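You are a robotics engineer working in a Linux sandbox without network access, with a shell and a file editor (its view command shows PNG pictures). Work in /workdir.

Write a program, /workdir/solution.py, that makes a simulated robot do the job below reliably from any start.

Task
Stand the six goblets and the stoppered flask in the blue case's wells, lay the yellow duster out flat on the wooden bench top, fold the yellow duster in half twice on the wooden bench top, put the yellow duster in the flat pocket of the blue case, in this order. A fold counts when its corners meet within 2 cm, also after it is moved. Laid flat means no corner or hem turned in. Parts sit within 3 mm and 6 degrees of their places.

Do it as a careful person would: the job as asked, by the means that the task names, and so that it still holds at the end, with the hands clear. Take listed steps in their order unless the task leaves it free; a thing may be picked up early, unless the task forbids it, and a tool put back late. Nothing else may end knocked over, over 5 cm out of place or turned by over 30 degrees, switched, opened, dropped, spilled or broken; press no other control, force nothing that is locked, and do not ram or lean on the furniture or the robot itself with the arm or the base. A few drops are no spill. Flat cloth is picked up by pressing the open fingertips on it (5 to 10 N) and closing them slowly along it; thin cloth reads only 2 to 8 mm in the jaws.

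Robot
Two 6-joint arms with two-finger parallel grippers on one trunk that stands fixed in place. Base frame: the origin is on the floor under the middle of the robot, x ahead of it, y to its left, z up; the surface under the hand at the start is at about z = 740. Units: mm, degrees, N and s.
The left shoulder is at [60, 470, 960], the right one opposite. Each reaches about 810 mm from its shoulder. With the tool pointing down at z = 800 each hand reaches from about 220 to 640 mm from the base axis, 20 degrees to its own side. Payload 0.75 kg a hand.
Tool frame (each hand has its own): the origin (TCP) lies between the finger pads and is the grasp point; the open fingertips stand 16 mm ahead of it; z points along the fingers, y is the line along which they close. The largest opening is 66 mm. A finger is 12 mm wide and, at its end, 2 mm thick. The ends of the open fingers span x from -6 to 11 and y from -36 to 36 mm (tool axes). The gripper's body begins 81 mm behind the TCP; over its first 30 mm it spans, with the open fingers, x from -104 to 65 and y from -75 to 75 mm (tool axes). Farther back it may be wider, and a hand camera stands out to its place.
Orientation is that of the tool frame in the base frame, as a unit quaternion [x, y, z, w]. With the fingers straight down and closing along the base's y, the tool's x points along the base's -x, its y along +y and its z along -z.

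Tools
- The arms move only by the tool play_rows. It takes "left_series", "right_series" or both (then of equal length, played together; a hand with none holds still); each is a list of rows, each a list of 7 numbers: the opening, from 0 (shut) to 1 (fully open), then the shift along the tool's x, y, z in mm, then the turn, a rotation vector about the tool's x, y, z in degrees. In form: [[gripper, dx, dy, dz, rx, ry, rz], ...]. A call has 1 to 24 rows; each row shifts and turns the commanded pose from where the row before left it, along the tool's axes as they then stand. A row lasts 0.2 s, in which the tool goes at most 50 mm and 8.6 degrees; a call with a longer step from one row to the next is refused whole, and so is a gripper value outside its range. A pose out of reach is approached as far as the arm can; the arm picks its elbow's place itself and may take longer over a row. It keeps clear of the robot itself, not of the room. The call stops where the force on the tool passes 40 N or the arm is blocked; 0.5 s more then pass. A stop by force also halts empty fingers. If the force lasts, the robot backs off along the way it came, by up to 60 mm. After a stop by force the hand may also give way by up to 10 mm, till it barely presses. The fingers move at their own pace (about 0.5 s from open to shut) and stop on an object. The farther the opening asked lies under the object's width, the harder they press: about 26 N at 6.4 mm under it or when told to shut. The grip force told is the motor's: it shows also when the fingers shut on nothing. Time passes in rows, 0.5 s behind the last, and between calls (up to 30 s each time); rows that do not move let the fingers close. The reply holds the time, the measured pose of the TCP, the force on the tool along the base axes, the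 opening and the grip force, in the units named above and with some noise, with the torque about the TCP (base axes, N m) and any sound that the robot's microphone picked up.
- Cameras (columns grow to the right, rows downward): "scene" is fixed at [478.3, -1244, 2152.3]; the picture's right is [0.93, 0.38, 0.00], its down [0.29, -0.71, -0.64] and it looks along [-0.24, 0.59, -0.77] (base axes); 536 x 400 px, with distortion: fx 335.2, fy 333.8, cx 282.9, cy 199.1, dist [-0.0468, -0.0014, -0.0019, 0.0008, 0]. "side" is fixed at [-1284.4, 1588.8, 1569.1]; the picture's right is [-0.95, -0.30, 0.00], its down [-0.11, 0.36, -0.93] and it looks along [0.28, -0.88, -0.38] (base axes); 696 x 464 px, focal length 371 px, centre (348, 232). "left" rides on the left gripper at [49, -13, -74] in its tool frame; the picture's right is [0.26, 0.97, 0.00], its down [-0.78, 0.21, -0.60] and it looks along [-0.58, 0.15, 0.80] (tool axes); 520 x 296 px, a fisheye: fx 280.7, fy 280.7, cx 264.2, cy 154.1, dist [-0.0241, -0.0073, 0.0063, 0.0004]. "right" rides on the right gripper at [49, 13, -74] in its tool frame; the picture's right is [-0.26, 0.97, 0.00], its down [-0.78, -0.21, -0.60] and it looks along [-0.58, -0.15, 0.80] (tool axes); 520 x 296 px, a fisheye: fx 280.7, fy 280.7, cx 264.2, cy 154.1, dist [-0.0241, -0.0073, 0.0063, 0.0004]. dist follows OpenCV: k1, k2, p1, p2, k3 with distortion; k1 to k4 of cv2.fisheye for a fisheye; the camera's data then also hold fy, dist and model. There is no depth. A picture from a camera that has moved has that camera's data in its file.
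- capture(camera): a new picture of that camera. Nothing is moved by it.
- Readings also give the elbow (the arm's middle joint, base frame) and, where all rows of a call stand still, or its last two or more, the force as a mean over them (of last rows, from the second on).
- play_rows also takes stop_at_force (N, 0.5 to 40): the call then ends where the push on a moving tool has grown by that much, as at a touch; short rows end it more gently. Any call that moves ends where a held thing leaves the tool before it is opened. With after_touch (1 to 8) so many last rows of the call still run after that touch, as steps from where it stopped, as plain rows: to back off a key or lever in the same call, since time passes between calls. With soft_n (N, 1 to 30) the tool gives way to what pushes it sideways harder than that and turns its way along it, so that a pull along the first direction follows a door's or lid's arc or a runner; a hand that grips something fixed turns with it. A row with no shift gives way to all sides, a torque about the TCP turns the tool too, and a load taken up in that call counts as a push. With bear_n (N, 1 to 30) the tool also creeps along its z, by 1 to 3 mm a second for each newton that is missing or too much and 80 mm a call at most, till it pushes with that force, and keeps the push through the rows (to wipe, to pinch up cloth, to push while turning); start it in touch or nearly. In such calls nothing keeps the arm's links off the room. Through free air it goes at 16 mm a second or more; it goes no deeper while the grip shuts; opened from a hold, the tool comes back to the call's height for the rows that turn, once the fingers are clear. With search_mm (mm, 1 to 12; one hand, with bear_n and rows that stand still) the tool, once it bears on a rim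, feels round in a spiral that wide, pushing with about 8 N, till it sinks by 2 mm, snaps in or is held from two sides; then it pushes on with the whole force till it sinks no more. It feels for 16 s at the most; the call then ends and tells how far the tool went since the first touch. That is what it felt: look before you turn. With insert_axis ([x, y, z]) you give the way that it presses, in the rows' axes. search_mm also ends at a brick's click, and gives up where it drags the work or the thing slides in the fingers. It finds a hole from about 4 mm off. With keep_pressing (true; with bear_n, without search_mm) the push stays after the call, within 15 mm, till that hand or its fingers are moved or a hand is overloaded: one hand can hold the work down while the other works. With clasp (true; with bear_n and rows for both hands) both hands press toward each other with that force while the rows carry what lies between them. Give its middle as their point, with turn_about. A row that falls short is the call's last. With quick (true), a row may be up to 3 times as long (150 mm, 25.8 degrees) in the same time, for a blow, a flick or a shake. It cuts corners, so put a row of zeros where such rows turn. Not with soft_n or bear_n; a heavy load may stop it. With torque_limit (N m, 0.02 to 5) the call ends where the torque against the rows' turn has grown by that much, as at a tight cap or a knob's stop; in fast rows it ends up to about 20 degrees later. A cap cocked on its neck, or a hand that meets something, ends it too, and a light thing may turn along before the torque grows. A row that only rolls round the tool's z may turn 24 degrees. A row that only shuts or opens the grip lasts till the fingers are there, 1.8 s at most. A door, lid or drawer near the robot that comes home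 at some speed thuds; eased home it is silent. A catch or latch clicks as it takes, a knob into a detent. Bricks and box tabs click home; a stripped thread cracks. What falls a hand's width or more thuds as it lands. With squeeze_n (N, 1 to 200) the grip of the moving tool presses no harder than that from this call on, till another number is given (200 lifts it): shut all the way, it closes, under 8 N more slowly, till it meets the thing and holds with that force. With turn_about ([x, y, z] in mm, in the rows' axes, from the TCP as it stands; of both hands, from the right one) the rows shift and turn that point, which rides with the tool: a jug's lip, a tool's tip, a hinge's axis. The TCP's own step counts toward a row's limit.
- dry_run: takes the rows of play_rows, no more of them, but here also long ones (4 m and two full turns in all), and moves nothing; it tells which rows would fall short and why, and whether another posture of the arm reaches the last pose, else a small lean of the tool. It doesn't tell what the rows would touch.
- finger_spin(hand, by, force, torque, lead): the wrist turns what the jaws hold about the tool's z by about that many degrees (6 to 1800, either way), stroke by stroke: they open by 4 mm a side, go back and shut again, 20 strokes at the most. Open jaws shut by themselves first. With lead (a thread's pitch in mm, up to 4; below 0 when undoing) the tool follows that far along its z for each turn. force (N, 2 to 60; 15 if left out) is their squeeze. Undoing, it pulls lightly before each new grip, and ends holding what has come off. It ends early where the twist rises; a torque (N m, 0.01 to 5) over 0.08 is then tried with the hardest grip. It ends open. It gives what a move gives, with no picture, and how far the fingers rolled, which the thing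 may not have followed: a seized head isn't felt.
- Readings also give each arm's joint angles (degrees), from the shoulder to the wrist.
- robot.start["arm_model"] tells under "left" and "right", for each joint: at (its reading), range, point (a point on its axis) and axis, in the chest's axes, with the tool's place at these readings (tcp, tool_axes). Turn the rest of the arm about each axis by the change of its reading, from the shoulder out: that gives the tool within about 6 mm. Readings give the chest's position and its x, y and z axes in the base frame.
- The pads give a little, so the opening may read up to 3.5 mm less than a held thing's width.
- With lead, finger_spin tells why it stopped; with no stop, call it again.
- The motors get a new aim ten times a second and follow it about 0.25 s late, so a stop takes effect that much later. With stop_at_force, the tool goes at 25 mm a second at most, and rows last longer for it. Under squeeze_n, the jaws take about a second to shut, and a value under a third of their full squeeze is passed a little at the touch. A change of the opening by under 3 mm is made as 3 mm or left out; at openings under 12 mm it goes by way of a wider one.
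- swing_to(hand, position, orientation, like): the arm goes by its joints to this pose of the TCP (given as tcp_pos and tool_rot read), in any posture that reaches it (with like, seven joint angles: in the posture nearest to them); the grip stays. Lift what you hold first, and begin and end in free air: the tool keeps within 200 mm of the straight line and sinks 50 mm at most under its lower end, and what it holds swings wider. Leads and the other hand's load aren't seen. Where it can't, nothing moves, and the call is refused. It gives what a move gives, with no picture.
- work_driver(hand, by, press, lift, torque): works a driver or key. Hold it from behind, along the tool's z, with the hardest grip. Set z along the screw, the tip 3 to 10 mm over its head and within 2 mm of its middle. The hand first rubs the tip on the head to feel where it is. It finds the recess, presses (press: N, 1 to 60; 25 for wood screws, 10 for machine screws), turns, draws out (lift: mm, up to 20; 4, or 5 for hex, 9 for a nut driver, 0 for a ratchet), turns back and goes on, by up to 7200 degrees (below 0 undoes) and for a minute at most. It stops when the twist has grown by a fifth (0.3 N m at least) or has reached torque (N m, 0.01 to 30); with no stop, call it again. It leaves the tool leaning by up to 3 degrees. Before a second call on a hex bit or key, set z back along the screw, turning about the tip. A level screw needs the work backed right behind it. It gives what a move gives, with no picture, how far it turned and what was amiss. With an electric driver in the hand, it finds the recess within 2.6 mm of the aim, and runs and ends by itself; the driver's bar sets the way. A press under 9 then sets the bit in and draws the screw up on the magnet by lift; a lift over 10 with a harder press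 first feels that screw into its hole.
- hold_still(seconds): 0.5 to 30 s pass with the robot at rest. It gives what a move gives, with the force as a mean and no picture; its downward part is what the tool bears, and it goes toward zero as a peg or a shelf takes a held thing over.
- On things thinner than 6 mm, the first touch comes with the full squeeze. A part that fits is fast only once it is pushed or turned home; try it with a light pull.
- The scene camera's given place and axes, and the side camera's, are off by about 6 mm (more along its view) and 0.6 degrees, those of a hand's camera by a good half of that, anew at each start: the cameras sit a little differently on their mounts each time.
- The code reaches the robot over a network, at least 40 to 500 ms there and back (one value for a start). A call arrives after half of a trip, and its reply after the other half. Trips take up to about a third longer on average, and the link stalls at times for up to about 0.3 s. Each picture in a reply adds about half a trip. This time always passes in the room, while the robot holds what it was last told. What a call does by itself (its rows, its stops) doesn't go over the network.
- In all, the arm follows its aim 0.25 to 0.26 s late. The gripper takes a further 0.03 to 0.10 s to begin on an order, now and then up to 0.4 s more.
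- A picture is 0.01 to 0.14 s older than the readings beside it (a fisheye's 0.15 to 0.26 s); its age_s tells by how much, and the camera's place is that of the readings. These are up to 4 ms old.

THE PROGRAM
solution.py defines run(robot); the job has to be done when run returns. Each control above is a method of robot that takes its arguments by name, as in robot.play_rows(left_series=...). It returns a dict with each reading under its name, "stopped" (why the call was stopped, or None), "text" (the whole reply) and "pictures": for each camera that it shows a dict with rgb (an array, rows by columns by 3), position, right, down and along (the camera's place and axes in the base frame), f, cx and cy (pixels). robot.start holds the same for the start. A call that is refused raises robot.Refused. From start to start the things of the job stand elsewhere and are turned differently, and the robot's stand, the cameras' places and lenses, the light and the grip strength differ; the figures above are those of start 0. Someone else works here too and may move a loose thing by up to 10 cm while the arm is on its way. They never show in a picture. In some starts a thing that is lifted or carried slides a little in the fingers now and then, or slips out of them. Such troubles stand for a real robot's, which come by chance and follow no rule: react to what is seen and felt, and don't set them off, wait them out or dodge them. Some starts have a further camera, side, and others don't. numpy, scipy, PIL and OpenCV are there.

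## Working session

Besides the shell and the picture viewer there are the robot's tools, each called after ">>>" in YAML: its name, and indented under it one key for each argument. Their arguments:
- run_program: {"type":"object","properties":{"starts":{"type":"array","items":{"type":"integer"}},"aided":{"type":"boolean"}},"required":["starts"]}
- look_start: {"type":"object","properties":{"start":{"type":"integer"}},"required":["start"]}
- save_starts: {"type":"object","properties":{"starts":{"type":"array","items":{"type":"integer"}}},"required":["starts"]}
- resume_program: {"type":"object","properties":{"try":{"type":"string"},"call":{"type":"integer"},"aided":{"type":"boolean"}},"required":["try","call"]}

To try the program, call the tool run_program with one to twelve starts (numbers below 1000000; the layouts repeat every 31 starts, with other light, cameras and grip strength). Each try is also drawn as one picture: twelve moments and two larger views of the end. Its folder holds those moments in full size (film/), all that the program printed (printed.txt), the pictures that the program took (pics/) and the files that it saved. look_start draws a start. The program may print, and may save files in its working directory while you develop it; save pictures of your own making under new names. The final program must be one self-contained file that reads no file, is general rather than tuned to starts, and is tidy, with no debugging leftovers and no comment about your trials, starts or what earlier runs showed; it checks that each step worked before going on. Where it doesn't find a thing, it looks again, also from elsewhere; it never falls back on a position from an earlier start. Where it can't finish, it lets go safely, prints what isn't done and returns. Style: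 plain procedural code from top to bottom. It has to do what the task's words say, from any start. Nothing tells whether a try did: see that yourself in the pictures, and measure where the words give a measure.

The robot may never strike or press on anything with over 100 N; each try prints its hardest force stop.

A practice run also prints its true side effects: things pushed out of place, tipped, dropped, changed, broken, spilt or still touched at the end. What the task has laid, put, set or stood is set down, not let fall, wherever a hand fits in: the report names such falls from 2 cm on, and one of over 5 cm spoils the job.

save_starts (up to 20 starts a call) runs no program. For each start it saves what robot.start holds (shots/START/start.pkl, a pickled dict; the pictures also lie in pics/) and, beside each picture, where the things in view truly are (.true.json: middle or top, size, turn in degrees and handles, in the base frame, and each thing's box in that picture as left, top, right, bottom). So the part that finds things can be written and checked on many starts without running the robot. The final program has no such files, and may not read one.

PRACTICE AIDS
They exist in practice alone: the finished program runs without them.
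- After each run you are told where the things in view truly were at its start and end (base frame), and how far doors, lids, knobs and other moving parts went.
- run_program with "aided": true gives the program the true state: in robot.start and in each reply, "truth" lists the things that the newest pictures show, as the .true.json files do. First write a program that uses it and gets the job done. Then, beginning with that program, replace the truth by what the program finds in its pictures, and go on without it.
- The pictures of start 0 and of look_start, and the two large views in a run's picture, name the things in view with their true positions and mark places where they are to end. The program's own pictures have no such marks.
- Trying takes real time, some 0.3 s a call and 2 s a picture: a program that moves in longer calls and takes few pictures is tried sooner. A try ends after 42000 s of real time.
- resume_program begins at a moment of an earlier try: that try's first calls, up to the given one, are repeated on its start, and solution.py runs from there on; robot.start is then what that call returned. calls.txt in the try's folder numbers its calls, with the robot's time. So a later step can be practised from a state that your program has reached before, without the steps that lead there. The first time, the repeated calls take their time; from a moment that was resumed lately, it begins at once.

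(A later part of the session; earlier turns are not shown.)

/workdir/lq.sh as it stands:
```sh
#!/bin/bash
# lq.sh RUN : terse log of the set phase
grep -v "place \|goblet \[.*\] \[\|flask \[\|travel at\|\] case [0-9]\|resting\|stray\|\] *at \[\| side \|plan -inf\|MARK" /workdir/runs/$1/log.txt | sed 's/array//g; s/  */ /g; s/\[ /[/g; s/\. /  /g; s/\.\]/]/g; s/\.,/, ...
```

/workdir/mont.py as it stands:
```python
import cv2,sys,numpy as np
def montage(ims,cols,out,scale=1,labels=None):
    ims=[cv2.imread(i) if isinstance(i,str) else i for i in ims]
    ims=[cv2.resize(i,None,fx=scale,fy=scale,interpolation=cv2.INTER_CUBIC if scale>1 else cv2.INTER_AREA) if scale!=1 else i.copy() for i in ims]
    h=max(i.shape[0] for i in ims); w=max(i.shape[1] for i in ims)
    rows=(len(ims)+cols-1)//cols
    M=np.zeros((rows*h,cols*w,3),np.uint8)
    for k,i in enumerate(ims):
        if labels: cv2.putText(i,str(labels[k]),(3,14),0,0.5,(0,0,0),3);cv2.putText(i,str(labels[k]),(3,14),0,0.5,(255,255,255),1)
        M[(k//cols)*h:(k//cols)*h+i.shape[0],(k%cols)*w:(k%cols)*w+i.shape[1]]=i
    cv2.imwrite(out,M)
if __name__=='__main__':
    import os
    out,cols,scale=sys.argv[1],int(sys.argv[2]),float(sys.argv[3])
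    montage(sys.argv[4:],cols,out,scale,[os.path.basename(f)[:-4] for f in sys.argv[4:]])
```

```bash
cd /workdir && ./lq.sh 094_start76 110 | grep -v "held \[\|down \[\|shut 3\|take goblet" | tail -24; echo; ./lq.sh 094_start78 110 | grep -v "held \[\|down \[\|shut 3\|take goblet" | tail -24
```

```text
[124 233s] plan 22.3 ['goblet', (([380, -274, 804]), 36, 10), (([502, -87, 821]), 60, 10)]
[145 273s] plan 17.8 ['goblet', (([308, -343, 805]), 84, 20), (([502, -135, 821]), 60, 20)]
[167 320s] plan 22.5 ['flask', (([556, -220, 859]), 24, 25), (([560, -64, 875]), 36, 25)]
[172 328s] shut 21.4 [-0.3 -0.5 -0.1 -0 -0.1 -0.2]
[188 359s] plan 10.2 ['stopper', (([613, -384, 759]), -228, 38), (([555, -68, 894]), 36, 40)]
[198 376s] plan 4.9 ['stopper', (([618, -389, 759]), -45, 37), (([547, -63, 886]), -192, 60)]
[201 382s] take stopper [1.3 -1 -0.9 3.6 3.6 0.2] 0.8
[203 387s] shut 20.5 [1.3 1.8 -0 0.5 -0.2 -0 ]
[208 397s] slid? 0.44 [9 0 -6 -1 -8 -0] 0.81
[210 403s] press [2 1.2 2.6 -0.1 -0.8 0.1] F [3.6 5.2 9.7] 20.5
[211 405s] press [1.2 0.4 2.5 -0.1 -0.7 0.1] F [9 10.3 11.7] 20.5
[212 406s] press [-0.2 -0.5 2.5 0.1 -0.1 0.1] F [6.8 7.7 15.5] 20.5
[213 408s] press [-0.6 -0.9 2.4 0.1 0.2 0 ] F [-0.8 -2.1 18.1] 20.6
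[214 409s] press [-2.4 -0.3 -4 -0.4 0.8 0.2] F [1.1 0.9 20.2] 21.4
[235 443s] PLUG [-6.8 -0.4 3.1] 0.07 [0.07, 0.1] 25 [([647.0, -220.0, 751.0], 90)]
[265 494s] PLUG [0.1 6.2 3.5] 0.1 [0.1, 0.06] 26 [([647.0, -220.0, 751.0], 90)]
[304 590s] PLUG [-1.5 6 4.1] 0.08 [0.08, 0.1] 26 [([647.0, -220.0, 751.0], 90)]
[343 688s] PLUG [-6.8 0.5 3.7] 0.06 [0.06, 0.07] 25 [([647.0, -220.0, 751.0], 90)]
[382 794s] PLUG [-0.2 6.6 2.8] 0.07 [0.07, 0.09] 23 [([647.0, -220.0, 751.0], 90)]
[412 867s] PLUG [0.1 7 3.1] 0.07 [0.07, 0.09] 24 [([647.0, -220.0, 751.0], 90)]
[451 964s] PLUG [-6 -1.2 3.6] 0.07 [0.07, 0.11] 25 [([647.0, -220.0, 751.0], 90)]
[461 991s] STOPPED not all of the goblets, the flask and its stopper could be found and reached
[467 1023s] END open 0.27 top 795.0 corners [[496.0, 339.0, 741.0], [506.0, 416.0, 741.0], [660.0, 331.0, 741.
[467 1023s] real time 1531 MB 165 cpu 289

[7 8s] view 1 right fits 274 off [0.3 0.1 -0.1 -0 -0.2 -0 ]
[9 11s] view 2 right fits 258 off [0.4 -0.5 -0.8 -0.1 -0 0.1]
[11 14s] view 3 right fits 338 off [0.9 -0.3 -0.2 0.2 0.1 -0.2]
[13 17s] view 4 right fits 327 off [0 -1.4 -0.1 0.1 0 -0 ]
[15 19s] view 5 right fits 253 off [-0.7 0.3 0 -0 -0.1 -0 ]
[17 21s] view 6 right fits 302 off [0.3 0 0.6 0 0.1 0.1]
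[20 27s] view 7 left fits 295 off [-0.3 -1.6 6.3 0.1 -0.6 0.3]
[22 30s] view 8 left fits 259 off [-1.3 0.2 -0.9 -0 0.1 -0 ]
[24 32s] view 9 left fits 278 off [0 6 1 0.2 -0.5 0.6]
[26 34s] view 10 left fits 292 off [0.3 0.2 -0.3 -0.1 -0 -0.1]
[36 58s] plan 18.4 ['goblet', (([526, -273, 806]), -48, 40), (([571, 7, 822]), 48, 40)]
[58 98s] plan 19.9 ['goblet', (([519, -343, 805]), -24, 25), (([513, 7, 821]), 48, 25)]
[80 139s] plan 22.0 ['goblet', (([399, -227, 805]), 36, 15), (([512, -41, 821]), 60, 15)]
[101 178s] plan 22.6 ['goblet', (([453, -321, 804]), 24, 10), (([571, -138, 821]), 36, 10)]
[122 216s] plan 22.1 ['goblet', (([328, -254, 804]), 36, 5), (([510, -89, 820]), 72, 5)]
[144 257s] plan 18.4 ['goblet', (([384, -329, 805]), -24, 20), (([511, -137, 821]), 60, 20)]
[156 282s] plan 19.4 ['goblet', (([441, -298, 805]), 24, 15), (([511, -137, 821]), 60, 15)]
[163 296s] stopped: stopped in row 9 (right hand): the held thing left the tool; the commanded pose is now the
[184 341s] plan 2.3 ['flask', (([597, -266, 859]), 24, 25), (([569, -67, 875]), 36, 25)]
[190 353s] shut 21.0 [-0.5 -0.4 -0.8 0.1 0.3 -0.4]
[191 356s] stopped: stopped in row 9 (right hand): the held thing left the tool; the commanded pose is now the
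[455 1220s] STOPPED not all of the goblets, the flask and its stopper could be found and reached
[461 1257s] END open 0.26 top 796.0 corners [[411.0, 208.0, 741.0], [423.0, 284.0, 751.0], [595.0, 340.0, 741.
[461 1257s] real time 2203 MB 168 cpu 684
```

```bash
cd /workdir && grep -E "stray|resting|examine|plan" runs/094_start76/log.txt | sed -n '/\[2[3-9][0-9] /,$p' | sed 's/array//g; s/  */ /g' | uniq -c | cut -c1-140 | head -24; echo; grep -E "stray|resting|examine|plan" runs/094_start78/log.txt | sed -n '/\[2[0-9][0-9] /,$p' | sed 's/array//g; s/  */ /g' | uniq -c | grep -v "0\.[01][0-9]*$" | cut -c1-140 | head -30; grep -n "case [0-9]* fits" runs/094_start76/log.txt | sed -n '/\[2[3-6][0-9] /p' | awk '{print $1,$4}' | tr '\n' ' '; cat show.py | head -20
```

```text
      1 [265 494s] stray stopper [ 642. -216. 752.] (([ 640., -218., 750.]), 75, -154) 0.46
      1 [265 494s] stray stopper [ 678. -375. 752.] (([ 677., -372., 756.]), 54, 134) 0.31
      1 [274 516s] stray stopper [ 641. -217. 750.] (([ 645., -214., 751.]), 90, 26) 0.63
     10 [275 519s] plan -inf None
      1 [304 590s] stray stopper [ 642. -216. 752.] (([ 644., -215., 749.]), 106, 26) 0.45
      1 [304 590s] stray stopper [ 678. -375. 752.] (([ 677., -373., 755.]), 49, 146) 0.28
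      1 [313 613s] stray stopper [ 643. -216. 749.] (([ 645., -214., 751.]), 87, 26) 0.62
     10 [314 616s] plan -inf None
      1 [343 688s] stray stopper [ 642. -216. 752.] (([ 639., -217., 752.]), 55, 175) 0.44
      1 [343 688s] stray stopper [ 680. -375. 752.] (([ 680., -375., 752.]), 177, 0) 0.34
      1 [343 688s] stray stopper [ 671. -332. 752.] (([ 677., -336., 753.]), 102, -112) 0.22
      1 [352 716s] stray stopper [ 640. -217. 751.] (([ 645., -214., 750.]), 94, 26) 0.61
     10 [353 719s] plan -inf None
      1 [373 776s] resting stopper [ 636. -214. 760.] [ 640.3 -215.9 751.4] [-0.9, -0.11, 0.43] 0.47
      1 [373 776s] resting stopper [ 672. -372. 760.] [ 681.2 -375.9 751.3] [0.53, -0.65, -0.54] 0.31
     10 [383 796s] plan -inf None
      1 [412 867s] stray stopper [ 642. -216. 752.] (([ 644., -215., 751.]), 85, 27) 0.48
      1 [412 867s] stray stopper [ 680. -375. 752.] (([ 676., -373., 757.]), 50, 142) 0.32
      1 [421 890s] stray stopper [ 644. -216. 751.] (([ 644., -214., 751.]), 89, 26) 0.64
     10 [422 894s] plan -inf None
      1 [451 964s] stray stopper [ 642. -216. 752.] (([ 644., -216., 748.]), 106, 22) 0.45
      1 [451 964s] stray stopper [ 678. -375. 752.] (([ 680., -375., 752.]), 130, -41) 0.32
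      1 [460 988s] stray stopper [ 643. -217. 749.] (([ 645., -214., 751.]), 89, 26) 0.62
     10 [461 991s] plan -inf None

      1 [202 372s] resting goblet [ 582. -351. 760.] [ 570.2 -326.9 765.1] [-0.35, 0.92, 0.18] 0.23
      1 [202 372s] resting stopper [ 582. -351. 760.] [ 579. -346.9 771.8] [-0.0, -0.0, 1.0] 0.62
      1 [202 372s] resting goblet [ 676. -347. 760.] [ 710.9 -354.6 754.7] [0.96, -0.27, 0.07] 0.26
      1 [202 372s] resting stopper [ 676. -347. 760.] [ 687.1 -352.4 751.6] [0.77, -0.47, -0.43] 0.51
      1 [202 372s] resting goblet [ 624. -143. 760.] [ 626.1 -151. 755.5] [-0.52, -0.86, -0.04] 0.21
      1 [202 372s] resting goblet [ 624. -203. 760.] [ 638. -180.7 756.7] [0.64, 0.77, 0.02] 0.2
      1 [202 372s] resting stopper [ 624. -203. 760.] [ 619.7 -193.2 752.4] [0.35, -0.83, 0.44] 0.25
      1 [202 372s] resting stopper [ 672. -325. 760.] [ 687.7 -344.3 751. ] [0.5, -0.87, -0.01] 0.48
      1 [202 372s] resting goblet [ 622. -181. 760.] [ 639.1 -158.5 755.7] [0.52, 0.85, 0.12] 0.22
      1 [202 372s] resting stopper [ 622. -181. 760.] [ 626.3 -174.5 751.5] [0.37, -0.79, 0.49] 0.32
      1 [202 372s] stray goblet [ 602. -193. 788.] (([ 613., -177., 778.]), 105, 59) 0.3
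      1 [202 372s] stray goblet [ 620. -145. 764.] (([ 608., -174., 775.]), 69, -115) 0.29
      1 [202 372s] stray goblet [ 554. -236. 788.] (([ 555., -238., 780.]), 179, -93) 0.54
      1 [211 398s] stray goblet [ 555. -238. 802.] (([ 555., -238., 779.]), 180, -13) 0.48
     10 [212 401s] plan -inf None
      1 [232 434s] resting goblet [ 582. -349. 760.] [ 568.7 -325.4 766.8] [-0.37, 0.92, 0.12] 0.22
      1 [232 434s] resting stopper [ 582. -349. 760.] [ 579.1 -346.8 771.7] [0.0, -0.0, 1.0] 0.65
      1 [232 434s] resting goblet [ 678. -349. 760.] [ 710.5 -353.9 754.1] [0.97, -0.24, 0.06] 0.27
      1 [232 434s] resting stopper [ 678. -349. 760.] [ 683.6 -349.2 752.9] [-0.51, 0.7, 0.5] 0.44
      1 [232 434s] resting stopper [ 670. -327. 760.] [ 682.5 -338.2 751. ] [-0.09, 0.88, -0.47] 0.47
      1 [232 434s] resting stopper [ 622. -203. 760.] [ 624.3 -191.6 753. ] [-0.45, 0.8, 0.38] 0.2
      1 [232 434s] stray goblet [ 602. -193. 788.] (([ 612., -177., 779.]), 105, 59) 0.26
      1 [232 434s] stray goblet [ 554. -236. 788.] (([ 554., -238., 781.]), 180, -54) 0.46
      1 [241 474s] stray goblet [ 554. -238. 803.] (([ 555., -238., 779.]), 180, -3) 0.48
      1 [241 474s] stray flask [ 602. -193. 788.] (([ 632., -158., 782.]), 82, -127) 0.25
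      1 [241 474s] stray flask [ 600. -135. 788.] (([ 599., -192., 787.]), 76, 96) 0.28
      1 [250 504s] stray flask [ 594. -144. 799.] (([ 598., -192., 786.]), 76, 95) 0.48
     30 [251 507s] plan -inf None
      1 [271 564s] resting goblet [ 582. -349. 760.] [ 569.1 -327.1 765. ] [-0.38, 0.91, 0.18] 0.22
      1 [271 564s] resting stopper [ 582. -349. 760.] [ 579.2 -346.9 771.8] [-0.0, -0.0, 1.0] 0.65
306:[232 75 308:[235 76 315:[238 77 316:[240 78 317:[242 79 318:[244 80 319:[246 81 320:[248 82 321:[250 83 322:[252 84 323:[254 85 324:[256 86 337:[259 87 339:[262 88 341:[265 89 349:[268 90 import sys,pickle,numpy as np,cv2
from mont import montage
# show.py OUT cols scale RUN:id,id,... [file.png ...]
ims=[];lab=[]
for a in sys.argv[4:]:
    if a.endswith('.png'): ims.append(cv2.imread(a)); lab.append(a.split('/')[-1]); continue
    raw=a.endswith('!'); a=a.rstrip('!')
    run,ids=a.split(':'); L=__import__('lg').read(f'runs/{run}/log.pkl'); V=L['views']; S=L.get('shown') or {}
    sel=[]
    for p in ids.split(','):
        if '~' in p: x,y=p.split('~'); sel+=list(range(len(V)))[int(x or 0):(int(y) if y else None)]
        elif p.lstrip('-').isdigit(): sel.append(int(p))
        else: sel+=[v['id'] for v in V if v.get('tag')==p]
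    for i in sel: ims.append((S.get(V[i]['id'],V[i]['rgb']) if not raw else V[i]['rgb'])[:,:,::-1].copy()); lab.append(f"{run.split('start')[1]}:{V[i]['id']} c{V[i]['call']} {V[i].get('tag','')}")
montage(ims,int(sys.argv[2]),sys.argv[1],float(sys.argv[3]),lab)
```

```bash
cd /workdir && grep -v "#DEV" src/c_room.py; grep -n "^def reachable" -B1 -A6 src/a_core.py; grep -n "^def aimed" -A5 src/a_core.py; grep -n "^def joints_for" -A24 src/a_core.py; grep -n "^LIMITS\|^RANGE\|^USUAL\|^LINKS" -A1 src/a_core.py; cat v/pl2.py
```

```text
# ---------------------------------------------------------------- keeping clear

FINGERTIP = np.array([4.0, 0.0, TIP])
PLATE = (-250, -610, 770), (178, 610, 845)       # what the arms stand on, with the room that they keep from it


def box_shell(low, high, step=9.0):
    axes = [np.linspace(a, b, int(np.ceil((b - a) / step)) + 1) for a, b in zip(low, high)]
    grid = np.stack(np.meshgrid(*axes, indexing="ij"), -1).reshape(-1, 3)
    return grid[np.any((grid == low) | (grid == high), axis=1)]


def gripper_body(hand):
    """Points on the rail, the camera, the bracket opposite it and the wrist, in the tool frame."""
    camera_y = -13 * SIDE[hand]
    return np.vstack([box_shell((-36, -76, -100), (26, 76, -76), 12),
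                      box_shell((20, camera_y - 13, -98), (65, camera_y + 13, -73)),
                      box_shell((-110, -24, -140), (-36, 24, -92), 13),
                      box_shell((-38, -22, -225), (20, 22, -100), 22)])


BODY = {hand: gripper_body(hand) for hand in SIDE}


def finger_points(width):
    """Points on both fingers at an opening, in the tool frame."""
    points = []
    for back in (0, 4, 8, 13, 19, 26, 34, 43, 53, 64, 76, 90):
        for x in np.linspace(max(-0.44 * back, -31), min(8 + 0.25 * back, 27), 3 if back < 15 else 5):
            for y in (0.06 * back, min(2 + 0.38 * back, 27)):
                points += [(x, s * (width / 2 + y), TIP - back) for s in (-1, 1)]
    return np.array(points)


def box_distance(points, low, high):
    out = np.maximum(np.subtract(low, points), np.subtract(points, high))
    return np.linalg.norm(np.maximum(out, 0), axis=-1) + np.minimum(out.max(-1), 0)


def rod_distance(points, a, b, radius):
    """Distance from a cylinder with the axis from a to b."""
    axis, offset = unit(np.subtract(b, a)), points - np.asarray(a)
    along = offset @ axis
    out = np.stack([np.linalg.norm(offset - along[:, None] * axis, axis=1) - radius,
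                    np.maximum(-along, along - length(np.subtract(b, a)))], 1)
    return np.linalg.norm(np.maximum(out, 0), axis=1) + np.minimum(out.max(1), 0)


def case_distance(points):
    """Distance from the case's walls and insert, from the board and from the room behind it where the leaflet leans."""
    p, b = (carry(inverse(WORLD[frame]), points) for frame in ("case", "board"))
    boxes = [((-155, -100, 700), (155, 100, POCKET)), ((30, -100, 700), (155, 100, INSERT)),
             ((-155, -100, 700), (-151, 100, RIM)), ((151, -100, 700), (155, 100, RIM)),
             ((-155, -100, 700), (155, -96, RIM)), ((-155, 96, 700), (155, 100, RIM))]
    board = box_distance(b, (-165, -293, 700), (165, 107, BOARD))
    leaflet = np.maximum(200 + 0.45 * (b[:, 2] - BENCH) - b[:, 0], np.abs(b[:, 1] + 93) - 225)
    return np.min([box_distance(p, low, high) for low, high in boxes] + [board, leaflet], axis=0)


def clearance(hand, T, width, rods=None):
    """How far the gripper at T stays from the case and from the things (rods) that stand about."""
    body = carry(T, BODY[hand])
    points = np.vstack([carry(T, finger_points(width)), body])
    low = points[points[:, 2] < 960]
    room = body[:, 2].min() - BENCH
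    if len(low):
        room = min([room, case_distance(low).min(), box_distance(low, *PLATE).min()]
                   + [rod_distance(low, *rod).min() for rod in (WORLD.get("rods", []) if rods is None else rods)])
    return float(room)


def hands_apart(hand, T):
    """How far the open gripper at T stays from the other one."""
    other = OTHER[hand]
    return cdist(carry(T, np.vstack([finger_points(FULL), BODY[hand]])),
                 carry(tool(other), np.vstack([finger_points(ARM[other]["width"]), BODY[other]]))).min()
189-
190:def reachable(hand, T):
191-    """Whether the arm reaches T with its wrist bent the usual way."""
192-    q = true_joints(hand, T, USUAL)
193-    return q is not None and q[4] > 12 and abs(q[3]) < 125
194-
195-
196-def first_reachable(hand, poses):
96:def aimed(yaw, tilt=0.0):
97-    """Fingers down, tilted forward by tilt; the camera looks toward yaw."""
98-    return turn(2, yaw) @ turn(1, 180.0 - tilt)
99-
100-
101-# ---------------------------------------------------------------- arm model
134:def joints_for(hand, T, near):
135-    """Joint angles for pose T, elbow up and nearest to `near`; None beyond the arm's length."""
136-    s = -SIDE[hand]
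137-    w = T[:3, 3] - LINKS[5, 2] * T[:3, 2] - shoulder(hand)
138-    upper, fore, d = length(LINKS[1]), LINKS[2, 2], length(w)
139-    if not 60 < d < upper + fore:
140-        return None
141-    crank = np.degrees(np.arctan2(LINKS[1, 0], LINKS[1, 2]))
142-    bend = np.degrees(np.arccos((d * d - upper ** 2 - fore ** 2) / (2 * upper * fore)))
143-    rise = np.degrees(np.arccos((d * d + upper ** 2 - fore ** 2) / (2 * upper * d)))
144-    q1 = np.degrees(np.arctan2(np.hypot(w[0], w[1]), w[2])) - rise - crank
145-    q2 = bend + crank
146-    M = (turn(2, heading(w)) @ turn(1, q1 + q2)).T @ T[:3, :3]
147-    pitch = np.degrees(np.arccos(np.clip(M[2, 2], -1, 1)))
148-    a, c = heading(M[:2, 2]), heading([-M[2, 0], M[2, 1]])
149-    both = [np.array([s * heading(w), q1, q2, s * wrapped(a + f), p, s * wrapped(c + f)])
150-            for f, p in ((0, pitch), (180, -pitch))]
151-    return min(both, key=lambda q: abs(q[3] - near[3]) + abs(q[4] - near[4]))
152-
153-
154-def gravity_load(hand, q):
155-    """Rough torque of the arm's own weight on each joint, N m."""
156-    T, places, axes = chain(hand, q)
157-    masses = (((places[1] + places[2]) / 2, 0.8, 2), ((places[2] + places[4]) / 2, 0.9, 4),
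158-              (places[4] + 70 * T[:3, 2], 0.9, 6))
103:LINKS = np.array([[0, 0, 0], [60, 0, 299.85], [0, 0, 300], [0, 0, 0], [0, 0, 0], [0, 0, 199.8]])
104-JOINT_AXES = (2, 1, 1, 2, 1, 2)
--
107:USUAL = np.array([0, 0, 0, 0, 90, 0])                # a wrist that points the fingers down
108-STIFFNESS = np.array([50, 270, 250, 80, 45, 12])     # of the joints, N m per radian
from t1 import *
rows = []
for r in sys.argv[2:] or ('086_start23', '087_start16', '088_start9', '089_start27'):
    d = setup(r); V = [v for v in d['views'] if v.get('tag') == 'plug'][eval(sys.argv[1])]; DEV['lines'].clear(); DEV['truth'] = V[-1]['truth']
    WORLD['case'] = V[-1]['case']; F = well_pose(FLASK_WELL); t0 = time.time()
    found = found_in_mouth(V, F); print(r, [f['home'] for f in found], '%.1fs' % (time.time() - t0)); print("\n".join(l[6:] for l in DEV['lines'])); tiles = []
    for v in V:
        c = project(v, carry(F, 112 * UP)); h = 50; k = 3
        M = np.array([[-k, 0, k * (h + c[0])], [0, -k, k * (h + c[1])]], float)
        im = cv2.warpAffine(v['rgb'], M, (2 * h * k, 2 * h * k), flags=cv2.INTER_CUBIC)
        b = cv2.warpAffine(np.nan_to_num(brassiness(v), nan=.5), M, (2 * h * k, 2 * h * k)); im = np.uint8(im * (0.5 + .5 * b[..., None]))
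        for t in v['things']:
            for p in edges_in_view(v, t['kind'], t['T'])[1]: cv2.circle(im, tuple(int(round(x)) for x in M @ [*p, 1]), 1, (0, 255, 0) if t['kind'] == 'stopper' else (0, 200, 255), -1)
        tiles.append(im)
    rows.append(np.vstack(tiles + [0 * tiles[0]] * (3 - len(tiles))))
cv2.imwrite('a.png', np.hstack(rows)[..., ::-1])
```

```bash
cd /workdir && wc -l src/* && nproc && free -g
```

```text
   433 src/a_core.py
   340 src/b_see.py
    78 src/c_room.py
   278 src/d_cloth_see.py
   249 src/e_cloth.py
   368 src/f_flat.py
   276 src/f_fold.py
    88 src/f_pack.py
   398 src/g_set_see.py
   551 src/h_set.py
    36 src/i_run.py
     7 src/t_cloth.py
    28 src/t_drop.py
     7 src/t_fold.py
     6 src/t_fold1.py
     6 src/t_full.py
     7 src/t_lib.py
     7 src/t_pack.py
    23 src/t_pinch.py
    10 src/t_plug.py
     7 src/t_plugv.py
    11 src/t_respread.py
    11 src/t_scrape.py
     5 src/t_set.py
    18 src/t_tent.py
    10 src/t_unfold.py
   196 src/z_dev.py
  3454 total
2
               total        used        free      shared  buff/cache   available
Mem:               3           0           3           0           0           3
Swap:              0           0           0
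```

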